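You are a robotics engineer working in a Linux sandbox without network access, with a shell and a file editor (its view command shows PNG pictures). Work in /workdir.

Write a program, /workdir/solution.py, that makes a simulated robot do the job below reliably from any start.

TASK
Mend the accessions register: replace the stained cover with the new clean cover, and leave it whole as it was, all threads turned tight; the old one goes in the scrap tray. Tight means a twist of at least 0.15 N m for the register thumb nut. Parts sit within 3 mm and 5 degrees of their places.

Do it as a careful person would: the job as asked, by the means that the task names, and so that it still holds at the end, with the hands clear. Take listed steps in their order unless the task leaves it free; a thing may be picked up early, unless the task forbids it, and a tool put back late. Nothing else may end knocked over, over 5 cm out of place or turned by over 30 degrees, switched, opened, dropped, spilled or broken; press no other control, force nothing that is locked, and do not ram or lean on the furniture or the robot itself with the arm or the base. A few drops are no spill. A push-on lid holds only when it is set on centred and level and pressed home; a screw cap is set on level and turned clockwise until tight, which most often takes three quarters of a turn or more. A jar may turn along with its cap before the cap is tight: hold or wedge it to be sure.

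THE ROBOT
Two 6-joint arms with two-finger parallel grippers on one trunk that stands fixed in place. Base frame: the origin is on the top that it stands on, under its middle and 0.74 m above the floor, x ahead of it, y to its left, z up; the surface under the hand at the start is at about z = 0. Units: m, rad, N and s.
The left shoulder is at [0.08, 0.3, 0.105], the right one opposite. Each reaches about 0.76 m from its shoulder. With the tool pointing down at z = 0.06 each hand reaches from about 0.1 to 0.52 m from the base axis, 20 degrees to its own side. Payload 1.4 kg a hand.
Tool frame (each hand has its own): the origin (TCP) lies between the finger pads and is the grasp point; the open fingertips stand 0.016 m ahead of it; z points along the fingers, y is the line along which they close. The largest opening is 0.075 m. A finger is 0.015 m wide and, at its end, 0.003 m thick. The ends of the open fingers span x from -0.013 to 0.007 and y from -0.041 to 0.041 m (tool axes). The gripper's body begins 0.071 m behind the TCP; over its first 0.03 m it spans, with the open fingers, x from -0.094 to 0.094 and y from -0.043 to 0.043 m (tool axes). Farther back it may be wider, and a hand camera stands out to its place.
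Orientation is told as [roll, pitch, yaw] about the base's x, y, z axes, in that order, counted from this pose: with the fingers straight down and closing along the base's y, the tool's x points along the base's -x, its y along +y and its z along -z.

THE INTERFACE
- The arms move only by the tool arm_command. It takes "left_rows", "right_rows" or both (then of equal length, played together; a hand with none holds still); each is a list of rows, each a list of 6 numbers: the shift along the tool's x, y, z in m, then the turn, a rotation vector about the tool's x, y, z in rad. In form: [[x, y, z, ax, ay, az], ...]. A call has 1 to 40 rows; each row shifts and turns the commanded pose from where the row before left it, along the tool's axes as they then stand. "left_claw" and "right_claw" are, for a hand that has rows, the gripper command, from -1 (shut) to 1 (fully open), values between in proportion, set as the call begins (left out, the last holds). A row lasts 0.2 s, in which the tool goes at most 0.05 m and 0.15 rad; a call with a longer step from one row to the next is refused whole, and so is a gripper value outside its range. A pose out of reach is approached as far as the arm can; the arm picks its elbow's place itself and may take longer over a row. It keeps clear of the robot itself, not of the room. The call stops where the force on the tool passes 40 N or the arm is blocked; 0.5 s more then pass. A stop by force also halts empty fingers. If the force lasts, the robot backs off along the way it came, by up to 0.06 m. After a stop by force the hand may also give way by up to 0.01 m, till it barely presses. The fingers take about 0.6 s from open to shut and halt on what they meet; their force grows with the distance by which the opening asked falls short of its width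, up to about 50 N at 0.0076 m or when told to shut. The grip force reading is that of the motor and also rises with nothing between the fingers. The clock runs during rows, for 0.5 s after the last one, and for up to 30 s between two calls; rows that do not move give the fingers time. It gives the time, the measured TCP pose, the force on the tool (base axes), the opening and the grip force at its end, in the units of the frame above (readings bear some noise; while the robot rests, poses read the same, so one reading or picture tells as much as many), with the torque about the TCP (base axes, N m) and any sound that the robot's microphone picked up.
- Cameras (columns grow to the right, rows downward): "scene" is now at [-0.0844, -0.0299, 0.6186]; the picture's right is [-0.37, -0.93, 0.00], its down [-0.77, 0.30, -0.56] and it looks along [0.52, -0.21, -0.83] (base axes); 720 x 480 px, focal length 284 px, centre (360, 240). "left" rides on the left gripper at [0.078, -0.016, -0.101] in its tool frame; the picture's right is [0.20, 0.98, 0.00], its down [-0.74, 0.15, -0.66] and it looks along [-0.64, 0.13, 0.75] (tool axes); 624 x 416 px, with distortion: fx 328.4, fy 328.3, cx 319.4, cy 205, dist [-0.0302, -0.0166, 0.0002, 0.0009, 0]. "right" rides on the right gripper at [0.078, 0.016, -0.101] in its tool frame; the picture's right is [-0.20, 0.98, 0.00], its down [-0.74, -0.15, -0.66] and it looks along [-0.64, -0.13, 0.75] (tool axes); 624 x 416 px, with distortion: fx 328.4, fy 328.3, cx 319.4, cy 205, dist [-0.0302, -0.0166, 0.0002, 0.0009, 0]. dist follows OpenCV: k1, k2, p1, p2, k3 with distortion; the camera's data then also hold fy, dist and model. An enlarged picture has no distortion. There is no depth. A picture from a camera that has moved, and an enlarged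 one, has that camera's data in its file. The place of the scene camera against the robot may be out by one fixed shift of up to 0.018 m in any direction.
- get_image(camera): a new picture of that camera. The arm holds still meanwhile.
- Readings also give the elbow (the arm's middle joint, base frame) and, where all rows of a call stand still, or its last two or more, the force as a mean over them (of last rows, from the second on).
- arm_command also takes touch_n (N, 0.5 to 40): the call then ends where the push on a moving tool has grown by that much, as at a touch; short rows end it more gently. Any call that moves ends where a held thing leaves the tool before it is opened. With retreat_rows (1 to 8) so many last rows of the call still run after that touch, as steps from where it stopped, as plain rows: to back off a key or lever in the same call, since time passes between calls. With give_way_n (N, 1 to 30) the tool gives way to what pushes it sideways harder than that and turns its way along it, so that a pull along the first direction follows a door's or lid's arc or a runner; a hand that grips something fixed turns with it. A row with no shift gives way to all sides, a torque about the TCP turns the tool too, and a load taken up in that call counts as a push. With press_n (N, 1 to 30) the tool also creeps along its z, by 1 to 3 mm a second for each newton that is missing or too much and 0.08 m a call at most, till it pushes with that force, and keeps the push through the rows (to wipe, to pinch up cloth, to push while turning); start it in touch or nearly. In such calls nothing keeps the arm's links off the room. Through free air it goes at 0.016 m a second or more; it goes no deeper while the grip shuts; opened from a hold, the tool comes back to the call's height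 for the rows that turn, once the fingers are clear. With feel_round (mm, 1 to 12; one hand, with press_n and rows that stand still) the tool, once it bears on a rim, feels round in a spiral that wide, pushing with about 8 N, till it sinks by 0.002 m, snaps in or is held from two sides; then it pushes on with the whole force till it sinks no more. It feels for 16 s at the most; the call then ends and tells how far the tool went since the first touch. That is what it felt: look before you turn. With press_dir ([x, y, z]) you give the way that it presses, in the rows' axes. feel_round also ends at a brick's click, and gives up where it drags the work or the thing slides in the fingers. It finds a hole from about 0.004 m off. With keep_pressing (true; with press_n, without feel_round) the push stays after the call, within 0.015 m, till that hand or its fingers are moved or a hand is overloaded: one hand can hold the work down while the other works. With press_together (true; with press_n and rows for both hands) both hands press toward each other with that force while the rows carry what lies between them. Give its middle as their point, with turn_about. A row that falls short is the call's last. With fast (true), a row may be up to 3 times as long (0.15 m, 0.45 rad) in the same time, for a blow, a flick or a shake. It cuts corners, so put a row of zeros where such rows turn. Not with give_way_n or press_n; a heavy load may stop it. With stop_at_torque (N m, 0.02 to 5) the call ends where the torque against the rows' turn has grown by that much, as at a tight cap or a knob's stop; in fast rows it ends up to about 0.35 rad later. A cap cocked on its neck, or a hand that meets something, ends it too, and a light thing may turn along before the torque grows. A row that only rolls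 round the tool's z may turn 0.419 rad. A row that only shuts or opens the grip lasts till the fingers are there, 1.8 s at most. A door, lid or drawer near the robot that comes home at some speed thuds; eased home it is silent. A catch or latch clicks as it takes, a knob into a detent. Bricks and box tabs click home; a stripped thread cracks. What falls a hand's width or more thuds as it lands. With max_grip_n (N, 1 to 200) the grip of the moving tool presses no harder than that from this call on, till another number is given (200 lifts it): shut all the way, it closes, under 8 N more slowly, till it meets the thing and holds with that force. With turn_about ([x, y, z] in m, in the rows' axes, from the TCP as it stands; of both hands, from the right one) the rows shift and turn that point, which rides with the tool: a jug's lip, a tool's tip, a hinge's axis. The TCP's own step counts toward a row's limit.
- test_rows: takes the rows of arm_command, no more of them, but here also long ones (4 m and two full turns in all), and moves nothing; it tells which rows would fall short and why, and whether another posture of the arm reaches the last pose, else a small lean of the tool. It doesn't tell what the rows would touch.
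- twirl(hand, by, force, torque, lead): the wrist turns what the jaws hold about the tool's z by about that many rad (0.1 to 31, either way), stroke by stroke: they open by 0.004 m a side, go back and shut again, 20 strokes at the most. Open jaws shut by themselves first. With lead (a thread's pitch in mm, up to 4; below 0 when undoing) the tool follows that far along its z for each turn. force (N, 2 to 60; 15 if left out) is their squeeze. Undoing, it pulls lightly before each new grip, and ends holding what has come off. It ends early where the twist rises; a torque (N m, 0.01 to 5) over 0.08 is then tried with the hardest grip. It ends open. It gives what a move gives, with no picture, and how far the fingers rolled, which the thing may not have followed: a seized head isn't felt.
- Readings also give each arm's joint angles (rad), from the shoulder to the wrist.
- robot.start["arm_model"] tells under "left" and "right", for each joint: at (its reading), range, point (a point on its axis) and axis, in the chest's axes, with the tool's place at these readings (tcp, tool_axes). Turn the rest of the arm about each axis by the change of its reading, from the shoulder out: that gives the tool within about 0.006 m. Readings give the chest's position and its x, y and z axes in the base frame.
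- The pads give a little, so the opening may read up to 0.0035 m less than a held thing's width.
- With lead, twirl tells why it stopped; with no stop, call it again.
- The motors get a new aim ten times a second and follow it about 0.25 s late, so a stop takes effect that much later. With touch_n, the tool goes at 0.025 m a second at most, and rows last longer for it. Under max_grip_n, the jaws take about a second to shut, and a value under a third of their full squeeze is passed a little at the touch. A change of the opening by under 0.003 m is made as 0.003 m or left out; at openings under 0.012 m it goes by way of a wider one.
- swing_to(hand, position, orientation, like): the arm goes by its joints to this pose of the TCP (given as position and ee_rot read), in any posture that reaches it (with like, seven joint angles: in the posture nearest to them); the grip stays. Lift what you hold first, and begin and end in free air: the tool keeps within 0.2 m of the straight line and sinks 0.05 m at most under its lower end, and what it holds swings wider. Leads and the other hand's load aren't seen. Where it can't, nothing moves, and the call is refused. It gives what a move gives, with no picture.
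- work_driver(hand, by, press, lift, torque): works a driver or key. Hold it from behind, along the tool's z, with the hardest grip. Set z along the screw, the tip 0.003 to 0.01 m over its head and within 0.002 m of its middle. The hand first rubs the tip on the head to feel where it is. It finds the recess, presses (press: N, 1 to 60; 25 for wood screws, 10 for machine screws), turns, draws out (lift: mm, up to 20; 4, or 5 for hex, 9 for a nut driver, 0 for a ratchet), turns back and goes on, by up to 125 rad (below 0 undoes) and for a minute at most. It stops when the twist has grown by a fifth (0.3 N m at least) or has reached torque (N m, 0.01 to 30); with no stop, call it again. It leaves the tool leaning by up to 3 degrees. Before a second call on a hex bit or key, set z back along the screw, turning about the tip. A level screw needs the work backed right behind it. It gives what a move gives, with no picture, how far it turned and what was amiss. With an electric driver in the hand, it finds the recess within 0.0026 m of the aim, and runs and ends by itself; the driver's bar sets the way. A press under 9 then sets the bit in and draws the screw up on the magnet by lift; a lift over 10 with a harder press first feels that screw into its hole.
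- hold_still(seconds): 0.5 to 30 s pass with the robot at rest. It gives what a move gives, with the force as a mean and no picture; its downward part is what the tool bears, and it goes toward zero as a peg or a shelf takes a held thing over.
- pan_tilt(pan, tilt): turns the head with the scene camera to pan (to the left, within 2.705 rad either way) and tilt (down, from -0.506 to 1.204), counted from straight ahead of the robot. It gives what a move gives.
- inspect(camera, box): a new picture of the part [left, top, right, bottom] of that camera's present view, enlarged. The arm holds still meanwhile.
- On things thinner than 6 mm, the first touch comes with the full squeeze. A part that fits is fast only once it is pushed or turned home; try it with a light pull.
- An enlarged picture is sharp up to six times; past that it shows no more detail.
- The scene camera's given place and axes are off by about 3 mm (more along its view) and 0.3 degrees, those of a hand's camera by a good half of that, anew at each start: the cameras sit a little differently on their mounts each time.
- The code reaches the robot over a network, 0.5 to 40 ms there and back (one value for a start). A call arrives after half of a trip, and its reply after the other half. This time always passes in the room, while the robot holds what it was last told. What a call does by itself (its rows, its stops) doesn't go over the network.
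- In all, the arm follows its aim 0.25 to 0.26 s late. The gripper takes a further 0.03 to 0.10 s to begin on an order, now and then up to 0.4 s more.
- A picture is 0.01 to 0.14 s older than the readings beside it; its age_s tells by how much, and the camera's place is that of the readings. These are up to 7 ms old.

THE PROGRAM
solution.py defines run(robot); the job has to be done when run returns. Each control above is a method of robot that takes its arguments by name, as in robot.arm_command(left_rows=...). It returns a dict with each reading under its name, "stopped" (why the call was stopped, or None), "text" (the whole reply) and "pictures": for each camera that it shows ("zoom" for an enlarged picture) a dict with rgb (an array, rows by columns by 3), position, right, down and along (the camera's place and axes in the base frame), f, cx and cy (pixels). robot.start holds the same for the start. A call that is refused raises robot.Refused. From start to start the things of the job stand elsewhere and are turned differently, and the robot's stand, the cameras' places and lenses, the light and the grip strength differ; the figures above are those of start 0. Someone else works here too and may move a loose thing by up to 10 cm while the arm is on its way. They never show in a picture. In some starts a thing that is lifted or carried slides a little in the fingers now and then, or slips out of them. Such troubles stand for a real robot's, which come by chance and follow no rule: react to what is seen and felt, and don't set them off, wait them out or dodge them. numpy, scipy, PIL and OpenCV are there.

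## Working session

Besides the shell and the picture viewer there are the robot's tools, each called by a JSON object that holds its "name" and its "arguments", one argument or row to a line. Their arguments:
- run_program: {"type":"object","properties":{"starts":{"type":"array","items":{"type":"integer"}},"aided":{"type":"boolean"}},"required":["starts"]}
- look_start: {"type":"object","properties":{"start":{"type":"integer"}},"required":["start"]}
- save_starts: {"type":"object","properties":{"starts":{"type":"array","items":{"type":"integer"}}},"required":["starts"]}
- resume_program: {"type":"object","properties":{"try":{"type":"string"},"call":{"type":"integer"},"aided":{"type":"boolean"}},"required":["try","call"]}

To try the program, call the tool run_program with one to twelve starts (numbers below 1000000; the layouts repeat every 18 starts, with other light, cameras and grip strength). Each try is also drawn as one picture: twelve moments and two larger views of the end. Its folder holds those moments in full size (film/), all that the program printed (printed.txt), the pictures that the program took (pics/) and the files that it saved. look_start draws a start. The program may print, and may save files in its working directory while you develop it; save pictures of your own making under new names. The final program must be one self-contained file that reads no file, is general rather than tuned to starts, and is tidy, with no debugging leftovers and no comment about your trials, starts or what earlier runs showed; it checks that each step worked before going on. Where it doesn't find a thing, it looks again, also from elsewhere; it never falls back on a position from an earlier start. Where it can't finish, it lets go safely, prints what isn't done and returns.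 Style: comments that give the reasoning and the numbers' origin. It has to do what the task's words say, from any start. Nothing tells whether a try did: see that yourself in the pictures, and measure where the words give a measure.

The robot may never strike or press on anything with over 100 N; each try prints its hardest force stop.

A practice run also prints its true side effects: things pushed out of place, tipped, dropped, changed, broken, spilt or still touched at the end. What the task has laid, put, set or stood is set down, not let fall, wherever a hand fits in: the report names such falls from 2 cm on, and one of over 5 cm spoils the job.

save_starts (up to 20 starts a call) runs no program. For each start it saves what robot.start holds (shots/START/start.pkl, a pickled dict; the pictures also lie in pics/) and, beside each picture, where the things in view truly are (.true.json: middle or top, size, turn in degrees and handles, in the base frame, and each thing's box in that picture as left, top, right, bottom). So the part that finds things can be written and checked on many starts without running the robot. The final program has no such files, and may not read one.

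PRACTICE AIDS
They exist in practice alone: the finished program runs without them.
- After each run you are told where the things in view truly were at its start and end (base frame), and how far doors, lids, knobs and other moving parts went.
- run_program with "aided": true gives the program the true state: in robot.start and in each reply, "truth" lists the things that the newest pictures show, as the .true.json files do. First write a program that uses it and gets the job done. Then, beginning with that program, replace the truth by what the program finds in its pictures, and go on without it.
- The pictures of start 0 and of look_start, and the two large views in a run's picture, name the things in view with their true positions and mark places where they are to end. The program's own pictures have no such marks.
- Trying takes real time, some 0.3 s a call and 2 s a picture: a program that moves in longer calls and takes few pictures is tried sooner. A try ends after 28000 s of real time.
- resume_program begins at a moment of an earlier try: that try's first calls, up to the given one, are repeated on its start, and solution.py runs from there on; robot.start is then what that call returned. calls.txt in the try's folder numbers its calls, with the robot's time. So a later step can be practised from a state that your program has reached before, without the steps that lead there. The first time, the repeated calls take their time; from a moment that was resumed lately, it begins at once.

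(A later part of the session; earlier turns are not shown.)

```bash
cd /workdir && ls -la . src dev runs && cat src/p1_head.py src/p2_fit.py
```

```text
.:
total 72
drwxr-xr-x  9 agent agent  4096 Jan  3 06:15 .
drwxr-xr-x 22 root  root   4096 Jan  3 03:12 ..
drwxr-xr-x  2 agent agent  4096 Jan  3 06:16 dev
-rw-r--r--  1 agent agent   575 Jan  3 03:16 mont.py
drwxr-xr-x  2 agent agent  4096 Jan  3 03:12 pics
drwxr-xr-x 25 agent agent  4096 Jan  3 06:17 runs
drwxr-xr-x 20 agent agent  4096 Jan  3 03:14 shots
-rw-r--r--  1 agent agent 29672 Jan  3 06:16 solution.py
drwxr-xr-x  2 agent agent  4096 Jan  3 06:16 src
drwxr-xr-x  3 agent agent  4096 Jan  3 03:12 start0
drwxr-xr-x  2 agent agent  4096 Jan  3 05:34 tmp

dev:
total 116
drwxr-xr-x 2 agent agent 4096 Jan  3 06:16 .
drwxr-xr-x 9 agent agent 4096 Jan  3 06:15 ..
-rw-r--r-- 1 agent agent  741 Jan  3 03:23 a1.py
-rw-r--r-- 1 agent agent 1511 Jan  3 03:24 a2.py
-rw-r--r-- 1 agent agent 1361 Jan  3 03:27 a3.py
-rw-r--r-- 1 agent agent 2722 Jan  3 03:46 a4.py
-rw-r--r-- 1 agent agent 1489 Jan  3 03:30 a5.py
-rw-r--r-- 1 agent agent  786 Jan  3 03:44 a6.py
-rw-r--r-- 1 agent agent 1158 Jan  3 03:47 a7.py
-rw-r--r-- 1 agent agent  971 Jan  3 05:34 a8.py
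-rw-r--r-- 1 agent agent 4575 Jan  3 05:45 arm0.py
-rw-r--r-- 1 agent agent 1947 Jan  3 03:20 base0.py
-rw-r--r-- 1 agent agent 1067 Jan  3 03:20 e1.py
-rw-r--r-- 1 agent agent 1394 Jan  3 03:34 e2.py
-rw-r--r-- 1 agent agent  784 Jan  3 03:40 e3.py
-rw-r--r-- 1 agent agent 2432 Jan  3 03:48 e4.py
-rw-r--r-- 1 agent agent 2337 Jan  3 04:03 e5.py
-rw-r--r-- 1 agent agent 1913 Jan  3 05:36 e6.py
-rw-r--r-- 1 agent agent 2046 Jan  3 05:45 e7.py
-rw-r--r-- 1 agent agent 1653 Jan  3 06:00 e8.py
-rw-r--r-- 1 agent agent 2429 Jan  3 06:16 e9.py
-rw-r--r-- 1 agent agent   59 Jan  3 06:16 mk.sh
-rw-r--r-- 1 agent agent  105 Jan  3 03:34 mk0.sh
-rw-r--r-- 1 agent agent 1151 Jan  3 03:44 plot.py
-rw-r--r-- 1 agent agent 1162 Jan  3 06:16 rec.py
-rw-r--r-- 1 agent agent 1191 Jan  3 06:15 t1.py
-rw-r--r-- 1 agent agent 5330 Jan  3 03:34 vis0.py

runs:
total 100
drwxr-xr-x 25 agent agent 4096 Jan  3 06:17 .
drwxr-xr-x  9 agent agent 4096 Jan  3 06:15 ..
drwxr-xr-x  3 agent agent 4096 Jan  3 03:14 002_start1
drwxr-xr-x  4 agent agent 4096 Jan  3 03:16 003_start2
drwxr-xr-x  4 agent agent 4096 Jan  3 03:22 004_start2
drwxr-xr-x  4 agent agent 4096 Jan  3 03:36 005_start2
drwxr-xr-x  4 agent agent 4096 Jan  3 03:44 006_start2
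drwxr-xr-x  4 agent agent 4096 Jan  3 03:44 006_start7
drwxr-xr-x  4 agent agent 4096 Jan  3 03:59 007_start2
drwxr-xr-x  4 agent agent 4096 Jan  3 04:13 008_start2
drwxr-xr-x  4 agent agent 4096 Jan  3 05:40 009_start2
drwxr-xr-x  4 agent agent 4096 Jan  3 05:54 010_start2
drwxr-xr-x  4 agent agent 4096 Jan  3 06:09 011_start2
drwxr-xr-x  4 agent agent 4096 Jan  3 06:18 012_start0
drwxr-xr-x  4 agent agent 4096 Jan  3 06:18 012_start1
drwxr-xr-x  4 agent agent 4096 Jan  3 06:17 012_start13
drwxr-xr-x  4 agent agent 4096 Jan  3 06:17 012_start17
drwxr-xr-x  4 agent agent 4096 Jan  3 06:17 012_start22
drwxr-xr-x  4 agent agent 4096 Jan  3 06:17 012_start23
drwxr-xr-x  4 agent agent 4096 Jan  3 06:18 012_start29
drwxr-xr-x  4 agent agent 4096 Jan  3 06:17 012_start30
drwxr-xr-x  4 agent agent 4096 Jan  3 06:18 012_start33
drwxr-xr-x  4 agent agent 4096 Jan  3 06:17 012_start6
drwxr-xr-x  4 agent agent 4096 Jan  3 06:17 012_start8
drwxr-xr-x  4 agent agent 4096 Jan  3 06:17 012_start9

src:
total 40
drwxr-xr-x 2 agent agent  4096 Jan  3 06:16 .
drwxr-xr-x 9 agent agent  4096 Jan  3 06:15 ..
-rw-r--r-- 1 agent agent  3504 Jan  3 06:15 p1_head.py
-rw-r--r-- 1 agent agent  9007 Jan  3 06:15 p2_fit.py
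-rw-r--r-- 1 agent agent 13570 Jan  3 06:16 p4_arm.py
"""Mend the accessions register: swap its stained cover for the clean one.

One hand holds the register down while the other unscrews the two thumb nuts and parks them
on the table. The stained cover is lifted off its posts and laid in the scrap tray, the clean
one is lowered onto the posts, and the nuts are screwed on again and turned tight.

The motors' readings are degrees off the truth, so each arm calibrates itself from its own
pictures of the covers, which are flat, level and of known size. The scene camera finds
things roughly; a hand's camera measures them again just before the hand takes hold.
"""
import itertools

import cv2
import numpy as np
from numpy.linalg import inv, norm
from scipy.ndimage import distance_transform_edt, gaussian_filter1d
from scipy.spatial.transform import Rotation

# Sizes of the parts, measured in enlarged pictures. A cover's frame has its origin in the
# middle of its underside; x runs from the black binding bar toward the free end.
HALF_LENGTH, HALF_WIDTH, BOARD = 0.105, 0.075, 0.003
BAR_X, BAR_HALF, BAR_TOP = -0.091, 0.014, 0.014
HOLE_Y, HOLE_RADIUS = 0.0423, 0.00365
GOLD_X, GOLD_Y = (-0.06485, 0.09375), 0.0639      # the printed gold frame
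PAGES_TOP, POST_TOP = 0.022, 0.045                # above the table
POST_CONE = 0.003                                 # a nut sinks this far before its thread bites
NUT_RADIUS, NUT_HEIGHT, BORE_RADIUS = 0.0125, 0.013, 0.00315
PITCH, THREAD_TURNS = 0.001, 6.0
TRAY_HALF, TRAY_FLOOR, TRAY_RIM = (0.125, 0.100), 0.004, 0.024
FINGERTIP = 0.016                                 # ahead of the TCP
FULL_OPENING = 0.075


class Trouble(Exception):
    """A step did not work out."""


# ---------------------------------------------------------------------------------- geometry

UP = np.array([0.0, 0.0, 1.0])
FINGERS_DOWN = np.diag([-1.0, 1.0, -1.0])


def spin(vector):
    return Rotation.from_rotvec(vector).as_matrix()


def unspin(matrix):
    return Rotation.from_matrix(matrix).as_rotvec()


def pose(position=(0, 0, 0), rotation=np.eye(3)):
    result = np.eye(4)
    result[:3, :3], result[:3, 3] = rotation, position
    return result


def level(position, yaw):
    return pose(position, spin(yaw * UP))


def pointing_down(position, yaw):
    return pose(position, spin(yaw * UP) @ FINGERS_DOWN)


def raised(frame, height):
    return pose(height * UP) @ frame


def place(frame, points):
    return np.asarray(points, float) @ frame[:3, :3].T + frame[:3, 3]


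def heading(frame):
    return np.arctan2(frame[1, 0], frame[0, 0])


def tool_yaw(frame):
    return np.arctan2(-frame[..., 0, 1], frame[..., 1, 1])


def wrap(angle):
    return (angle + np.pi) % (2 * np.pi) - np.pi


def gap(start, end):
    """Shift and turn from one pose to another, in the axes that both are given in."""
    return np.r_[end[:3, 3] - start[:3, 3], unspin(end[:3, :3] @ start[:3, :3].T)]


def nudged(frame, twist):
    return pose(frame[:3, 3] + twist[:3], spin(twist[3:]) @ frame[:3, :3])


def eased(count):
    """Shares of a path for that many rows, gentler at both ends so the soft arm doesn't swing."""
    share = np.arange(1, count + 1) / count
    return share - 0.6 * np.sin(2 * np.pi * share) / (2 * np.pi)


def box_corners(x_span, y_span, z_span):
    return np.array(list(itertools.product(x_span, y_span, z_span)), float)


def ring(centre, radius, count=16):
    angle = np.arange(count) * 2 * np.pi / count
    return np.asarray(centre) + radius * np.c_[np.cos(angle), np.sin(angle), 0 * angle]


# --------------------------------------------------------------- fitting outlines to pictures

class View:
    """A picture with its camera's model."""

    def __init__(self, picture):
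        self.image = picture['rgb'].astype(np.float32)
        self.size = np.array(self.image.shape[1::-1])
        axes = np.array([picture['right'], picture['down'], picture['along']]).T
        self.pose = pose(picture['position'], Rotation.from_matrix(axes).as_matrix())
        self.focal = np.array([picture['f'], picture.get('fy', picture['f'])])
        # The given centre counts from the picture's corner, OpenCV from a pixel's middle.
        self.centre = np.array([picture['cx'], picture['cy']]) - 0.5
        self.distortion = picture.get('dist')
        self.hidden = np.zeros(self.image.shape[:2], np.uint8)

    def pixels(self, points):
        """Where points, given in the camera's frame, appear."""
        depth = np.maximum(points[..., 2], 1e-3)
        x, y = points[..., 0] / depth, points[..., 1] / depth
        if self.distortion is not None:
            k1, k2, p1, p2, k3 = self.distortion
            r2 = np.minimum(x * x + y * y, 2.0)       # the polynomial folds back far outside
            gain = 1 + r2 * (k1 + r2 * (k2 + r2 * k3))
            x, y = (x * gain + 2 * p1 * x * y + p2 * (r2 + 2 * x * x),
                    y * gain + p1 * (r2 + 2 * y * y) + 2 * p2 * x * y)
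        return np.stack([x, y], -1) * self.focal + self.centre

    def hide(self, points):
        """Mark what lies behind a convex body, given in the camera's frame, as unseen."""
        outline = np.clip(self.pixels(points), -5000, 5000).astype(np.int32)
        cv2.fillConvexPoly(self.hidden, cv2.convexHull(outline), 1)

    def shows(self, pixels):
        inside = ((pixels > 3) & (pixels < self.size - 4)).all(-1)
        column, row = np.moveaxis(np.clip(pixels, 0, self.size - 1).astype(int), -1, 0)
        return inside & (self.hidden[row, column] == 0)

    def colours(self, pixels):
        pixels = pixels.astype(np.float32)
        return cv2.remap(self.image, pixels[..., 0], pixels[..., 1], cv2.INTER_LINEAR,
                         borderMode=cv2.BORDER_REPLICATE)


# Each kind of edge weighs red, green and blue so that the sum rises from inside to outside.
# The last number is 1 for a thin bright line instead of a step.
GOLD_LINE = (0, 1, 0, 1)
BOARD_EDGE = (-0.3, 1, -0.7, 0)
BAR_EDGE = (1, 0, -0.3, 0)
TO_DARKER = (-0.33, -0.33, -0.33, 0)
TO_BRIGHTER = (0.33, 0.33, 0.33, 0)
BORE_EDGE = (0.5, 0.5, 0, 0)


def line(start, end, outward, kind, step=0.004):
    """Samples of a straight edge, each a row of point, direction, outward side and kind."""
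    start, end = np.array(start, float), np.array(end, float)
    count = int(norm(end - start) / step)
    points = np.linspace(start, end, count + 2)[1:-1]
    return np.c_[points, np.tile(np.r_[(end - start) / norm(end - start), outward, kind], (count, 1))]


def circle(centre, radius, kind, count=20):
    outward = ring((0, 0, 0), 1, count)
    return np.c_[centre + radius * outward, np.cross(UP, outward), outward, np.tile(kind, (count, 1))]


def cover_edges(eye, on_register=False):
    """The edges of a cover that show from that eye, which is given in the cover's frame."""
    long, wide, inner = HALF_LENGTH, HALF_WIDTH, BAR_X + BAR_HALF
    edges = [line((x, -GOLD_Y, BOARD), (x, GOLD_Y, BOARD), (1, 0, 0), GOLD_LINE) for x in GOLD_X]
    for side in (-1, 1):
        y, outward, facing = side * wide, (0, side, 0), side * eye[1] > wide
        edges.append(line((GOLD_X[0], side * GOLD_Y, BOARD), (GOLD_X[1], side * GOLD_Y, BOARD),
                          outward, GOLD_LINE))
        edges.append(line((-long, y, BAR_TOP), (inner, y, BAR_TOP), outward,
                          TO_DARKER if facing else BAR_EDGE, 0.003))
        # Where a side of the register faces the eye, its pages blur the board's outline.
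        if not (facing and on_register):
            z = 0 if facing else BOARD
            edges.append(line((inner + 0.007, y, z), (long, y, z), outward, BOARD_EDGE))
        if not on_register:
            edges.append(circle(np.array([BAR_X, side * HOLE_Y, BAR_TOP]), HOLE_RADIUS, TO_BRIGHTER))
    if not (eye[0] > long and on_register):
        z = 0 if eye[0] > long else BOARD
        edges.append(line((long, -wide, z), (long, wide, z), (1, 0, 0), BOARD_EDGE))
    for x, foot, outward in ((-long, 0, -1), (inner, BOARD, 1)):
        facing = outward * (eye[0] - x) > 0
        edges.append(line((x, -wide, BAR_TOP), (x, wide, BAR_TOP), (outward, 0, 0),
                          TO_DARKER if facing else BAR_EDGE))
        if facing:
            edges.append(line((x, -wide, foot), (x, wide, foot), (outward, 0, 0), BAR_EDGE))
    return np.vstack(edges)


def register_edges(eye):
    return cover_edges(eye, on_register=True)


def find_edges(view, frame, edges, reach):
    """Seek each sample's edge across its direction, up to that many pixels to either side."""
    points = place(frame, edges[:, :3])
    pixels = view.pixels(points)
    along = view.pixels(place(frame, edges[:, :3] + 1e-4 * edges[:, 3:6])) - pixels
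    along /= norm(along, axis=1)[:, None] + 1e-12
    across = np.c_[-along[:, 1], along[:, 0]]
    outward = ((view.pixels(place(frame, edges[:, :3] + 1e-4 * edges[:, 6:9])) - pixels) * across).sum(1)
    across *= np.sign(outward)[:, None]
    offsets = np.arange(-reach - 5, reach + 6)
    track = pixels[:, None] + offsets[:, None] * across[:, None]
    profile = np.mean([view.colours(track + shift * along[:, None]) for shift in (-1.5, 0, 1.5)], 0)
    # The square root evens out the grain between dark and bright places.
    signal = (np.sqrt(profile + 4) * edges[:, None, 9:12]).sum(-1)
    half_line = max(1.0, 5 * np.median(abs(outward)))          # 0.5 mm, in pixels
    response = np.where(edges[:, 12:] == 1,
                        -2 * half_line ** 2 * gaussian_filter1d(signal, half_line, order=2),
                        2.5 * gaussian_filter1d(signal, 1.0, order=1))[:, 4:-4]
    before, here, after = response[:, :-2], response[:, 1:-1], response[:, 2:]
    score = np.where((here >= before) & (here > after), here, 0) * (1 - 0.5 * (offsets[5:-5] / reach) ** 2)
    best = np.arange(len(edges)), score.argmax(1)
    bend = np.minimum(before[best] - 2 * here[best] + after[best], -1e-9)
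    shift = np.clip(best[1] - reach + 0.5 * (before[best] - after[best]) / bend, -reach, reach)
    found = pixels + shift[:, None] * across
    seen = (points[:, 2] > 0.02) & view.shows(pixels)
    return found, across, seen, seen & view.shows(found) & (score[best] > 0.45)


class Fit:
    """The pose in the camera's frame at which a model's edges lie best on a picture.

    The doubt is the covariance of the shift and turn away from the guess. It holds the fit
    wherever the visible edges don't, and tells how far to seek.
    """

    def __init__(self, view, model, guess, doubt, tries=1):
        starts = np.random.default_rng(0).multivariate_normal(np.zeros(6), doubt, tries)
        starts[0] = 0
        blur = np.sqrt(np.trace(doubt[:3, :3]) + 0.05 ** 2 * np.trace(doubt[3:, 3:]))
        widest = np.clip(1.5 * blur * view.focal[0] / norm(guess[:3, 3]), 5, 20)
        reaches = [reach for reach in (20, 14, 10, 7, 5, 3, 3) if reach <= widest]
        results = [self.descend(view, model, guess, inv(doubt), twist, reaches) for twist in starts]
        _, self.twist, self.doubt, self.matched, seen = max(results, key=lambda result: result[0])
        self.pose = nudged(guess, self.twist)
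        self.share = self.matched / max(seen, 1)

    @staticmethod
    def descend(view, model, guess, prior, twist, reaches):
        for reach in reaches:
            frame = nudged(guess, twist)
            edges = model(inv(frame)[:3, 3])
            found, across, seen, sharp = find_edges(view, frame, edges, reach)
            found, across = found[sharp], across[sharp]
            for step in range(5):
                frame = nudged(guess, twist)
                points = place(frame, edges[sharp, :3])
                miss = ((view.pixels(points) - found) * across).sum(1)
                slope = across * view.focal / points[:, 2:]
                slope = np.c_[slope, -(slope * points[:, :2]).sum(1) / points[:, 2]]
                jacobian = np.c_[slope, np.cross(points - frame[:3, 3], slope)]
                # Stray edges fade out as the scale shrinks. Neighbouring samples share their
                # errors, so three of them count as one.
                scale = max(0.6 * reach / (1 + 0.6 * step), 0.7)
                weight = 1 / (3 * scale ** 2 * (1 + (miss / scale) ** 2) ** 2)
                certainty = jacobian.T @ (jacobian * weight[:, None]) + prior
                twist = twist - np.linalg.solve(certainty, jacobian.T @ (weight * miss) + prior @ twist)
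        merit = np.sum(1 / (1 + miss ** 2)) - twist @ prior @ twist
        return merit, twist, inv(certainty), int(np.sum(abs(miss) < 1.5)), int(seen.sum())
```

```bash
cd /workdir && cat src/p4_arm.py dev/rec.py dev/e9.py dev/t1.py dev/mk.sh
```

```text
# ------------------------------------------------------------------------------------ the arms

JOINTS = [0, 1, 3, 4, 5, 6]          # the third of the seven angles belongs to no real joint
SHOULDER, WRIST_PITCH, WRIST_YAW, WRIST_ROLL = 1, 3, 4, 5
# How far each joint trails its command while it slides (rad), and how stiffly its motor pulls
# (N m per rad); both measured by stepping the joints and reading angle and force.
FRICTION = np.array([9.5, 27, 21.5, 16, 15, 12.5]) * 1e-3
STIFFNESS = np.array([80, 80, 80, 10, 10, 10])
STILL = [0.0] * 6


class Chain:
    """An arm's kinematics as its motors see it. All methods work on whole batches."""

    def __init__(self, model, chest):
        self.home = np.array(model['at'])[JOINTS]
        self.low, self.high = np.array(model['range'])[JOINTS].T
        self.points = np.array(model['point'])[JOINTS] + chest
        self.axes = np.array(model['axis'])[JOINTS]
        self.axes /= norm(self.axes, axis=1)[:, None]
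        self.cross = np.cross(np.eye(3), self.axes[:, None])
        axes = Rotation.from_matrix(np.array(model['tool_axes']).T).as_matrix()
        self.tool = pose(np.add(model['tcp'], chest), axes)
        self.base = self.points[0] * [1, 1, 0]

    def forward(self, angles):
        """The tool's poses, and a point on each joint's axis with that axis."""
        turns = np.atleast_2d(angles) - self.home
        rotation, shift = np.tile(np.eye(3), (len(turns), 1, 1)), np.zeros((len(turns), 3))
        points, axes = [], []
        for turn, point, axis, cross in zip(turns.T[..., None, None], self.points, self.axes, self.cross):
            points.append(rotation @ point + shift)
            axes.append(rotation @ axis)
            rotation = rotation @ (np.eye(3) + np.sin(turn) * cross + (1 - np.cos(turn)) * cross @ cross)
            shift = points[-1] - rotation @ point
        tools = np.tile(np.eye(4), (len(turns), 1, 1))
        tools[:, :3, :3], tools[:, :3, 3] = rotation @ self.tool[:3, :3], rotation @ self.tool[:3, 3] + shift
        return tools, np.stack(points, 1), np.stack(axes, 1)

    def jacobian(self, angles, point):
        """How a point that rides on the tool moves with each joint."""
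        _, points, axes = self.forward(angles)
        return np.cross(axes[0], point - points[0]).T

    def inverse(self, goals, seed=None):
        """Newton's method from an elbow-up posture; also tells which goals it has reached."""
        if seed is None:
            reach, home_reach = goals[:, :3, 3] - self.base, self.tool[:3, 3] - self.base
            swing = np.arctan2(reach[:, 1], reach[:, 0]) - np.arctan2(home_reach[1], home_reach[0])
            angles = np.tile(np.r_[self.home[0], 0.3, 1.7, 1.1, self.home[4:]], (len(goals), 1))
            angles[:, 0] += swing * np.sign(self.axes[0, 2])
            angles[:, 5] += wrap(tool_yaw(goals) - tool_yaw(self.tool) - swing) * np.sign(self.axes[5, 2])
        else:
            angles = np.tile(seed, (len(goals), 1))
        busy = np.arange(len(goals))
        for _ in range(12):
            tools, points, axes = self.forward(angles[busy])
            turn = np.cross(tools[:, :3, :3], goals[busy, :3, :3], axis=1).sum(2) / 2
            miss = np.c_[goals[busy, :3, 3] - tools[:, :3, 3], turn]
            columns = np.concatenate([np.cross(axes, tools[:, None, :3, 3] - points), axes], 2)
            normal = columns @ columns.swapaxes(1, 2) + 1e-8 * np.eye(6)
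            step = np.linalg.solve(normal, columns @ miss[..., None])[..., 0]
            size = abs(step).max(1)
            angles[busy] += step * (0.5 / np.maximum(size, 0.5))[:, None]
            busy = busy[size > 1e-4]
            if not len(busy):
                break
        angles[:, 5] = wrap(angles[:, 5])
        return angles, ~np.isin(np.arange(len(goals)), busy)

    def spare(self, angles):
        """How far the nearest joint is from its stop."""
        return np.minimum(angles - self.low, self.high - angles).min(-1)


class Arm:
    """One arm, commanded in true poses.

    What the readings get wrong is estimated by a Kalman filter. Its state holds the joints'
    zero offsets, their passing play, the camera's seat, the shift between this arm and the
    scene camera, and x, y and yaw of the thing last looked at.
    """

    OFFSET, PLAY, SEAT, SHIFT, TARGET = slice(0, 6), slice(6, 12), slice(12, 15), slice(15, 18), slice(18, 21)
    PLAY_SIZE = 0.003        # rad; the scatter of camera poses at equal readings
    MARGIN = 0.04            # rad kept from a joint's stop, for the lead that friction needs

    def __init__(self, robot, side):
        self.robot, self.side = robot, side
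        self.chain = Chain(robot.start['arm_model'][side], np.array(robot.start['chest position']))
        # The sizes of the errors are those of the robot's description.
        self.error = np.zeros(21)
        self.doubt = np.diag(np.repeat([0.015, 0.035, self.PLAY_SIZE, 0.0015, 0.012, 0.002, 1],
                                       [3, 3, 6, 3, 2, 1, 3]) ** 2)
        self.target = None
        self.angles = self.chain.home
        self.take_reading(robot.start)
        self.aim = self.angles.copy()
        self.mount = None

    def take_reading(self, reply):
        self.reply = reply
        rotation = Rotation.from_euler('xyz', self.reading('ee_rot')).as_matrix() @ FINGERS_DOWN
        self.read_pose = pose(self.reading('position'), rotation)
        # The pose is told with more digits than the angles.
        angles = self.chain.inverse(self.read_pose[None], self.reading('joint angles')[JOINTS])[0][0]
        moved, self.angles = abs(angles - self.angles), angles
        keep = np.ones(21)
        keep[self.PLAY] = np.exp(-moved / 0.1 - min(moved.sum() / 0.1, 0.2))
        self.error *= keep
        self.doubt = self.doubt * np.outer(keep, keep) + np.diag((1 - keep ** 2) * self.PLAY_SIZE ** 2)
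        self.doubt[self.OFFSET, self.OFFSET] += np.diag(0.001 ** 2 * moved)    # sag varies with posture

    def reading(self, name):
        return np.array(self.reply[f'{self.side}_{name}'])

    @property
    def width(self):
        return float(self.reading('width'))

    def tool_at(self, angles, error=None):
        error = self.error if error is None else error
        tools = self.chain.forward(angles + error[..., self.OFFSET] + error[..., self.PLAY])[0]
        tools[:, :3, 3] += error[..., self.SHIFT]
        return tools

    @property
    def tool(self):
        return self.tool_at(self.angles)[0]

    @property
    def base(self):
        return self.chain.base + self.error[self.SHIFT]

    def solve(self, goals, margin=MARGIN):
        """The readings at which the tool truly has these poses, and which of them can be had."""
        angles, reached = self.chain.inverse(pose(-self.error[self.SHIFT]) @ np.asarray(goals))
        angles -= self.error[self.OFFSET] + self.error[self.PLAY]
        return angles, reached & (self.chain.spare(angles) > margin)

    def solve_leaning(self, goals, most):
        """As solve, but the tool may lean outward about its TCP: that lengthens the reach."""
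        goals = np.array(goals)
        angles, reached = self.solve(goals)
        for lean in np.arange(0.02, most + 1e-6, 0.02):
            short = np.flatnonzero(~reached)
            if not len(short):
                break
            axes = np.cross(goals[short, :3, 3] - self.base, UP)
            leaning = goals[short]
            leaning[:, :3, :3] = spin(lean * axes / norm(axes, axis=1)[:, None]) @ leaning[:, :3, :3]
            angles[short], reached[short] = self.solve(leaning)
        return angles, reached

    # ---- moving

    def send(self, aims, opening=None, wait=0, **options):
        """Command these joint angles row by row, after so many rows of waiting for the jaws."""
        aims = np.clip(aims, self.chain.low + 0.005, self.chain.high - 0.005)
        poses = self.chain.forward(np.vstack([self.aim, aims]))[0]
        longest = np.array([0.049, 0.147]) * (3 if options.get('fast') else 1)
        rows = [STILL] * wait
        for start, end in zip(poses, poses[1:]):
            twist = gap(start, end)
            count = int(max(norm(twist[:3]) / longest[0], norm(twist[3:]) / longest[1])) + 1
            for part in range(count):
                axes = nudged(start, twist * part / count)[:3, :3]
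                rows.append(np.r_[twist[:3] @ axes, twist[3:] @ axes] / count)
        # Two rows at rest let the arm arrive, and give the force as a mean.
        rows = np.array(rows + [STILL] * 2).tolist()
        if opening is not None:
            options[self.side + '_claw'] = 2 * opening / FULL_OPENING - 1
        for first in range(0, len(rows), 40):
            self.take_reading(self.robot.arm_command(**{self.side + '_rows': rows[first:first + 40]}, **options))
            if self.reply['stopped']:
                self.aim = self.angles.copy()
                return False
        self.aim = aims[-1]
        return True

    def follow(self, path, touching=False, **options):
        """Go through these angles, each joint's command running ahead by its friction.

        A joint that is not to move keeps its command, so friction holds it exactly in place.
        """
        path, start = np.vstack([self.angles, path]), self.angles
        lead, aims = self.aim - start, []
        for before, after in zip(path, path[1:]):
            # Two milliradians of travel swing the lead all the way over.
            share = np.minimum(abs(after - before) / 0.002, 1)
            lead = lead + share * (np.sign(after - before) * FRICTION - lead)
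            if not aims and not options.get('fast'):
                aims.append(before + lead)
            aims.append(after + lead)
        if not self.send(np.array(aims), **options):
            return False
        if not touching:
            # A joint that slid freely to the end trails by just its friction: that tells where
            # the command truly lies, which the rows only shift and never set.
            slid = (abs(lead) > 0.99 * FRICTION) & ((self.angles - start) * np.sign(lead) > 0.01)
            self.aim = self.aim + 0.7 * slid * (self.angles + lead - self.aim)
        return True

    def line(self, goal, step=0.03, lean=0.1, **options):
        """Go straight to a pose, about that far in each row."""
        start = self.tool
        twist = gap(start, goal)
        count = int(1.3 * max(norm(twist[:3]) / step, norm(twist[3:]) / 0.11)) + 1
        path, reached = self.solve_leaning([nudged(start, twist * share) for share in eased(count)], lean)
        if not reached[-1] or abs(np.diff(np.vstack([self.angles, path[reached]]), axis=0)).max() > 1:
            raise Trouble(f'the {self.side} hand cannot reach')
        return self.follow(path[reached], **options)

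    def jaws(self, opening, force=None):
        options = {} if force is None else {'max_grip_n': force}
        self.send(self.aim[None], opening=opening, wait=1 if opening else 4, **options)

    # ---- looking

    def picture(self, box=None):
        if box is None:
            view = View(self.robot.get_image(camera=self.side)['pictures'][self.side])
        else:
            view = View(self.robot.inspect(camera=self.side, box=box)['pictures']['zoom'])
        if self.mount is None:
            self.mount = inv(self.read_pose) @ view.pose
        for part in hand_outline(self.width):
            view.hide(place(inv(self.mount), part))
        return view

    def camera(self, error=None):
        error = self.error if error is None else error
        return self.tool_at(self.angles, error)[0] @ pose(error[self.SEAT]) @ self.mount

    def measure(self, thing, view, tries=1):
        """Fit a thing that lies level at its known height; that corrects both it and the arm."""
        error, doubt = self.error.copy(), self.doubt.copy()
        if self.target is not thing or thing.witness is not self:
            doubt[self.TARGET], doubt[:, self.TARGET] = 0, 0
        error[self.TARGET] = *thing.pose[:2, 3], heading(thing.pose)
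        doubt[self.TARGET, self.TARGET] += np.diag(np.array(thing.doubt)[[0, 0, 1]] ** 2)

        def lying(state):
            x, y, yaw = state[self.TARGET]
            return level((x, y, thing.pose[2, 3]), yaw)

        def sighted(state):
            return inv(self.camera(state)) @ lying(state)

        guess = sighted(error)
        slope = np.array([gap(guess, sighted(error + 1e-5 * unit)) / 1e-5 for unit in np.eye(21)]).T
        spread = slope @ doubt @ slope.T
        fit = Fit(view, thing.edges, guess, spread, tries)
        self.fit = fit
        if not thing.convinced_by(fit):
            return False
        gain = doubt @ slope.T @ inv(spread)
        for _ in range(3):            # repeated, because errors of degrees are not quite linear
            error = error + gain @ gap(sighted(error), fit.pose)
        self.error, self.doubt = error, doubt - gain @ (spread - fit.doubt) @ gain.T
        self.target = thing
        thing.seen(lying(error), self)
        return True


def hand_outline(width):
    """Convex parts of the hand in the tool's frame, a little large, as its camera sees them."""
    parts = [box_corners((-0.094, 0.02), (-0.05, 0.05), (-0.10, -0.071))]
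    for side in (-1, 1):
        inner = side * (width / 2 - 0.001)
        tip = box_corners((-0.011, 0.007), (inner, inner + side * 0.006), (FINGERTIP + 0.001,))
        root = box_corners((-0.03, 0.015), (inner, inner + side * 0.032), (-0.07,))
        parts.append(np.vstack([tip, root]))
    return parts



# ======== development only
import pickle, os, time, traceback
np.set_printoptions(precision=3,suppress=True,linewidth=200)
class Rec:
    def __init__(s,robot): s.robot=robot; s.log=[]; s.start=robot.start; s.note={}; s.Refused=robot.Refused; s.last=robot.start
    def __getattr__(s,name):
        def f(**kw):
            r=getattr(s.robot,name)(**kw)
            s.log.append(dict(name=name,kw=kw,r=r,note=dict(s.note)))
            if 'time' in r: s.last=r
            return r
        return f
    def save(s): pickle.dump(dict(start=s.start,log=s.log),open('log.pkl','wb'))
def truth(r,name): return [level([*t['centre'][:2],t['foot_top_z'][0]],np.radians(t['yaw'])) for t in r['truth'] if t['name']==name and 'centre' in t]
def draw(view,frame,model,name=None):
    im=view.image.astype('u1');E=model(inv(frame)[:3,3]);found,across,seen,sharp=find_edges(view,frame,E,3);u=view.pixels(place(frame,E[:,:3]))
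    good=sharp&(abs(((u-found)*across).sum(1))<1.5)
    for p,s,g in zip(u,seen,good):
        if s: cv2.circle(im,(int(round(p[0])),int(round(p[1]))),1,(0,255,0) if g else (0,128,255),-1)
    if name: cv2.imwrite(name,im[...,::-1])
    return im
class Thing:
    def __init__(s,name,edges,p): s.name=name;s.edges=edges;s.pose=p;s.doubt=(.005,.03);s.witness=None
    def seen(s,p,w): s.pose=p;s.witness=w;s.doubt=(.0003,.002)
    def convinced_by(s,f): return f.matched>=50 and f.share>.5
def run(robot):
    rb=Rec(robot)
    try: go(rb)
    finally: rb.save()
def swing(a,T):
    q,ok=a.solve_leaning([T],.7)
    if not ok[0]: print('unreachable');return
    d=q[0]-a.angles;n=int(1.3*abs(d).max()/.22)+2;q0=a.angles
    a.follow(q0+eased(n)[:,None]*d,fast=True);print('  swing',a.side,a.reply['time'],'miss',(a.angles-q[0])*1e3,'d',d,a.reply['stopped'])
    LAG.append((a.side,d,a.angles-q[0]))
LAG=[]
def polar(a,b,r,z,yaw=0): return pointing_down(a.base+[r*np.cos(b),r*np.sin(b),z],b+yaw)
def look(a,t,tries=1):
    v=a.picture();e0=t.pose.copy();t0=time.time();ok=a.measure(t,v,tries);f=a.fit
    print('look',a.side,t.name,ok,f.matched,round(f.share,2),'twist',f.twist[:3]*1e3,np.degrees(f.twist[3:]),'off',np.degrees(a.error[:6]),'seat',a.error[12:15]*1e3,'shift',a.error[15:18]*1e3,'thing',gap(e0,t.pose)[[0,1,5]]*[1e3,1e3,57.3],round(time.time()-t0,1),flush=True)
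    look.n+=1;draw(v,f.pose,t.edges,f'f{look.n}.png')
look.n=0
def go(rb):
    a=Arm(rb,'left');b=Arm(rb,'right')
    reg=Thing('reg',register_edges,truth(rb.start,'stained cover')[0]);reg.pose[2,3]=PAGES_TOP
    cl=Thing('clean',cover_edges,truth(rb.start,'clean cover')[0])
    swing(a,polar(a,1.3,.2,.16));swing(b,polar(b,-1.3,.2,.16))
    rb.get_image(camera='scene')
    v=View(rb.start['pictures']['scene'])
    for t in (reg,cl):
        u=v.pixels(place(inv(v.pose),t.pose[:3,3]));rb.inspect(camera='scene',box=[int(max(0,u[0]-105)),int(max(0,u[1]-70)),int(max(0,u[0]-105)+210),int(max(0,u[1]-70)+140)])
    p=place(reg.pose,[BAR_X+.03,0,.1]);d=p-a.base;br=np.arctan2(d[1],d[0])
    swing(a,polar(a,br,.2,.16))
    for k,y in enumerate((-1.8,1.8,0,-1.8)):
        swing(a,pointing_down(p-[0,0,.03*(k>0)],br+y));look(a,reg,15 if k==0 else 1)
    p=place(cl.pose,[BAR_X+.02,0,.09]);d=p-a.base;b2=np.arctan2(d[1],d[0]);y=wrap(2*(heading(cl.pose)+np.pi/2-b2))/2
    swing(a,polar(a,(br+b2)/2,.22,.14));swing(a,pointing_down(p,b2+y));look(a,cl,6)
    swing(a,polar(a,1.3,.2,.16))
    p=place(reg.pose,[.07,0,.1]);d=p-b.base;br=np.arctan2(d[1],d[0]);reg.doubt=(.005,.03)
    swing(b,polar(b,br,.2,.16));swing(b,pointing_down(p,br));look(b,reg,15);swing(b,pointing_down(p-[0,0,.03],br+1));look(b,reg)
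exec(''.join(open('/workdir/src/'+f).read() for f in ('p1_head.py','p2_fit.py','p4_arm.py')))
import pickle,time
np.set_printoptions(precision=4,suppress=True,linewidth=200)
class R: pass
rb=R();rb.start=pickle.load(open('shots/2/start.pkl','rb'))
for side in ('left','right'):
    a=Arm(rb,side);print(a.angles,a.tool)
    rng=np.random.default_rng(0);s=1 if side=='left' else -1
    G=[pointing_down((rng.uniform(.1,.55),s*rng.uniform(-.1,.6),rng.uniform(.02,.1)),rng.uniform(-3,3)) for i in range(5000)]
    t=time.time();q,ok=a.solve(G);print(time.time()-t,ok.mean(),abs(a.tool_at(q)-G)[ok].max())
    t=time.time();q,ok=a.solve(G[:15]);print(time.time()-t)
L=pickle.load(open('runs/005_start2/log.pkl','rb'));rb.start=L['start'];a=Arm(rb,'left');ims=[]
for e in L['log']:
    if e['name']=='arm_command': a.take_reading(e['r'])
    if e['name']=='get_image':
        rb.get_image=lambda camera:e['r'];v=a.picture();im=v.image.astype('u1')
        cs,_=cv2.findContours(v.hidden,cv2.RETR_LIST,cv2.CHAIN_APPROX_NONE);cv2.drawContours(im,cs,-1,(0,255,0),1);ims.append(im[...,::-1])
print(a.mount)
cv2.imwrite('tmp/m.png',np.vstack([np.hstack([ims[0],ims[6]]),np.hstack([ims[7],ims[9]])]))
cd /workdir; cat src/p*.py dev/rec.py dev/$1 > solution.py
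```

```bash
cd /workdir && ls runs/012_start0 runs/012_start0/pics && cat mont.py && cat dev/plot.py && cat shots/0/pics/*scene*.true.json | head -120
```

```text
runs/012_start0:
calls.txt
f1.png
f2.png
f3.png
f4.png
f5.png
f6.png
f7.png
film
film.png
log.pkl
pics
printed.txt
solution.py

runs/012_start0/pics:
000_left.json
000_left.png
000_right.json
000_right.png
000_scene.json
000_scene.png
004_scene.json
004_scene.png
005_zoom.json
005_zoom.png
006_zoom.json
006_zoom.png
010_left.json
010_left.png
013_left.json
013_left.png
015_left.json
015_left.png
018_left.json
018_left.png
022_left.json
022_left.png
027_right.json
027_right.png
029_right.json
029_right.png
import sys
from PIL import Image, ImageDraw
out=sys.argv[1]; cols=int(sys.argv[2]); fs=sys.argv[3:]
sc=1.0
if fs[0].startswith('x'): sc=float(fs[0][1:]); fs=fs[1:]
ims=[Image.open(f).convert('RGB') for f in fs]
ims=[i.resize((int(i.width*sc),int(i.height*sc)),Image.LANCZOS) for i in ims]
w=max(i.width for i in ims);h=max(i.height for i in ims)
W=Image.new('RGB',(w*cols,h*((len(ims)+cols-1)//cols)))
d=ImageDraw.Draw(W)
for k,i in enumerate(ims):
    W.paste(i,((k%cols)*w,(k//cols)*h)); d.text(((k%cols)*w+3,(k//cols)*h+3),fs[k].split('/')[-1],fill=(0,255,0))
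W.save(out)
import numpy as np,cv2
def panel(series,w=500,h=330,title=''):
    im=np.full((h,w,3),255,np.uint8);X=np.concatenate([np.asarray(s[0],float) for s in series]);Y=np.concatenate([np.asarray(s[1],float) for s in series])
    x0,x1,y0,y1=X.min(),X.max()+1e-9,Y.min(),Y.max()+1e-9
    f=lambda x,y:(int(45+(x-x0)/(x1-x0)*(w-55)),int(h-22-(y-y0)/(y1-y0)*(h-42)))
    for t in np.linspace(0,1,5):
        x=x0+t*(x1-x0);y=y0+t*(y1-y0)
        cv2.line(im,f(x,y0),f(x,y1),(220,220,220));cv2.line(im,f(x0,y),f(x1,y),(220,220,220))
        cv2.putText(im,f'{x:.3g}',(f(x,y0)[0]-15,h-6),0,.35,(0,0,0));cv2.putText(im,f'{y:.3g}',(2,f(x0,y)[1]),0,.35,(0,0,0))
    C=[(200,0,0),(0,0,200),(0,150,0),(0,150,200),(150,0,150),(100,100,100)]
    for k,(x,y) in enumerate(series):
        P=[f(a,b) for a,b in zip(x,y)]
        for a,b in zip(P,P[1:]): cv2.line(im,a,b,C[k%6],1,cv2.LINE_AA)
        for a in P: cv2.circle(im,a,2,C[k%6],-1)
    cv2.putText(im,title,(50,13),0,.45,(0,0,0));return im
def grid(ps,cols,name):
    while len(ps)%cols: ps.append(np.full_like(ps[0],255))
    cv2.imwrite(name,np.vstack([np.hstack(ps[i:i+cols]) for i in range(0,len(ps),cols)]))
{"time_s": 0.0, "things": [{"name": "accessions register", "centre": [0.253, -0.129, 0.023], "size": [0.21, 0.15, 0.045], "yaw": -86.0, "tilt": 0, "foot_top_z": [0.0, 0.045], "box": [299, 255, 401, 308]}, {"name": "clean cover", "centre": [0.222, 0.139, 0.007], "size": [0.21, 0.15, 0.014], "yaw": 178.0, "tilt": 0, "foot_top_z": [0.0, 0.014], "box": [200, 263, 282, 376]}, {"name": "register thumb nut", "centre": [0.205, -0.042, 0.042], "size": [0.025, 0.025, 0.013], "yaw": -86.0, "tilt": 0, "foot_top_z": [0.036, 0.049], "box": [312, 280, 324, 291]}, {"name": "register thumb nut", "centre": [0.288, -0.035, 0.042], "size": [0.025, 0.025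, 0.013], "yaw": -86.0, "tilt": 0, "foot_top_z": [0.036, 0.049], "box": [299, 250, 311, 261]}, {"name": "stained cover", "centre": [0.253, -0.129, 0.029], "size": [0.21, 0.15, 0.014], "yaw": -86.0, "tilt": 0, "foot_top_z": [0.022, 0.036], "box": [296, 222, 402, 305]}, {"name": "scrap tray", "top": [0.34, -0.38, 0.004], "size": [0.244, 0.194], "yaw": -90.0}, {"name": "scrap tray", "centre": [0.34, -0.38, 0.012], "size": [0.25, 0.2, 0.024], "yaw": -90.0, "tilt": 0, "foot_top_z": [0.0, 0.024], "box": [369, 172, 444, 250]}, {"name": "register leaflet", "centre": [0.536, 0.083, 0.133], "size": [0.42, 0.193, 0.265], "yaw": -71.0, "tilt": 0, "foot_top_z": [0.0, 0.265], "box": [80, 78, 324, 271]}]}
```

```bash
cd /workdir && python3 mont.py tmp/m.png 3 x0.8 runs/012_start{0,1,6,8,9,13,17,22,23,29,30,33}/pics/004_scene.png
```

```text
Traceback (most recent call last):
  File "/workdir/mont.py", line 6, in <module>
    ims=[Image.open(f).convert('RGB') for f in fs]
         ~~~~~~~~~~^^^
FileNotFoundError: [Errno 2] No such file or directory: 'runs/012_start13/pics/004_scene.png'
```

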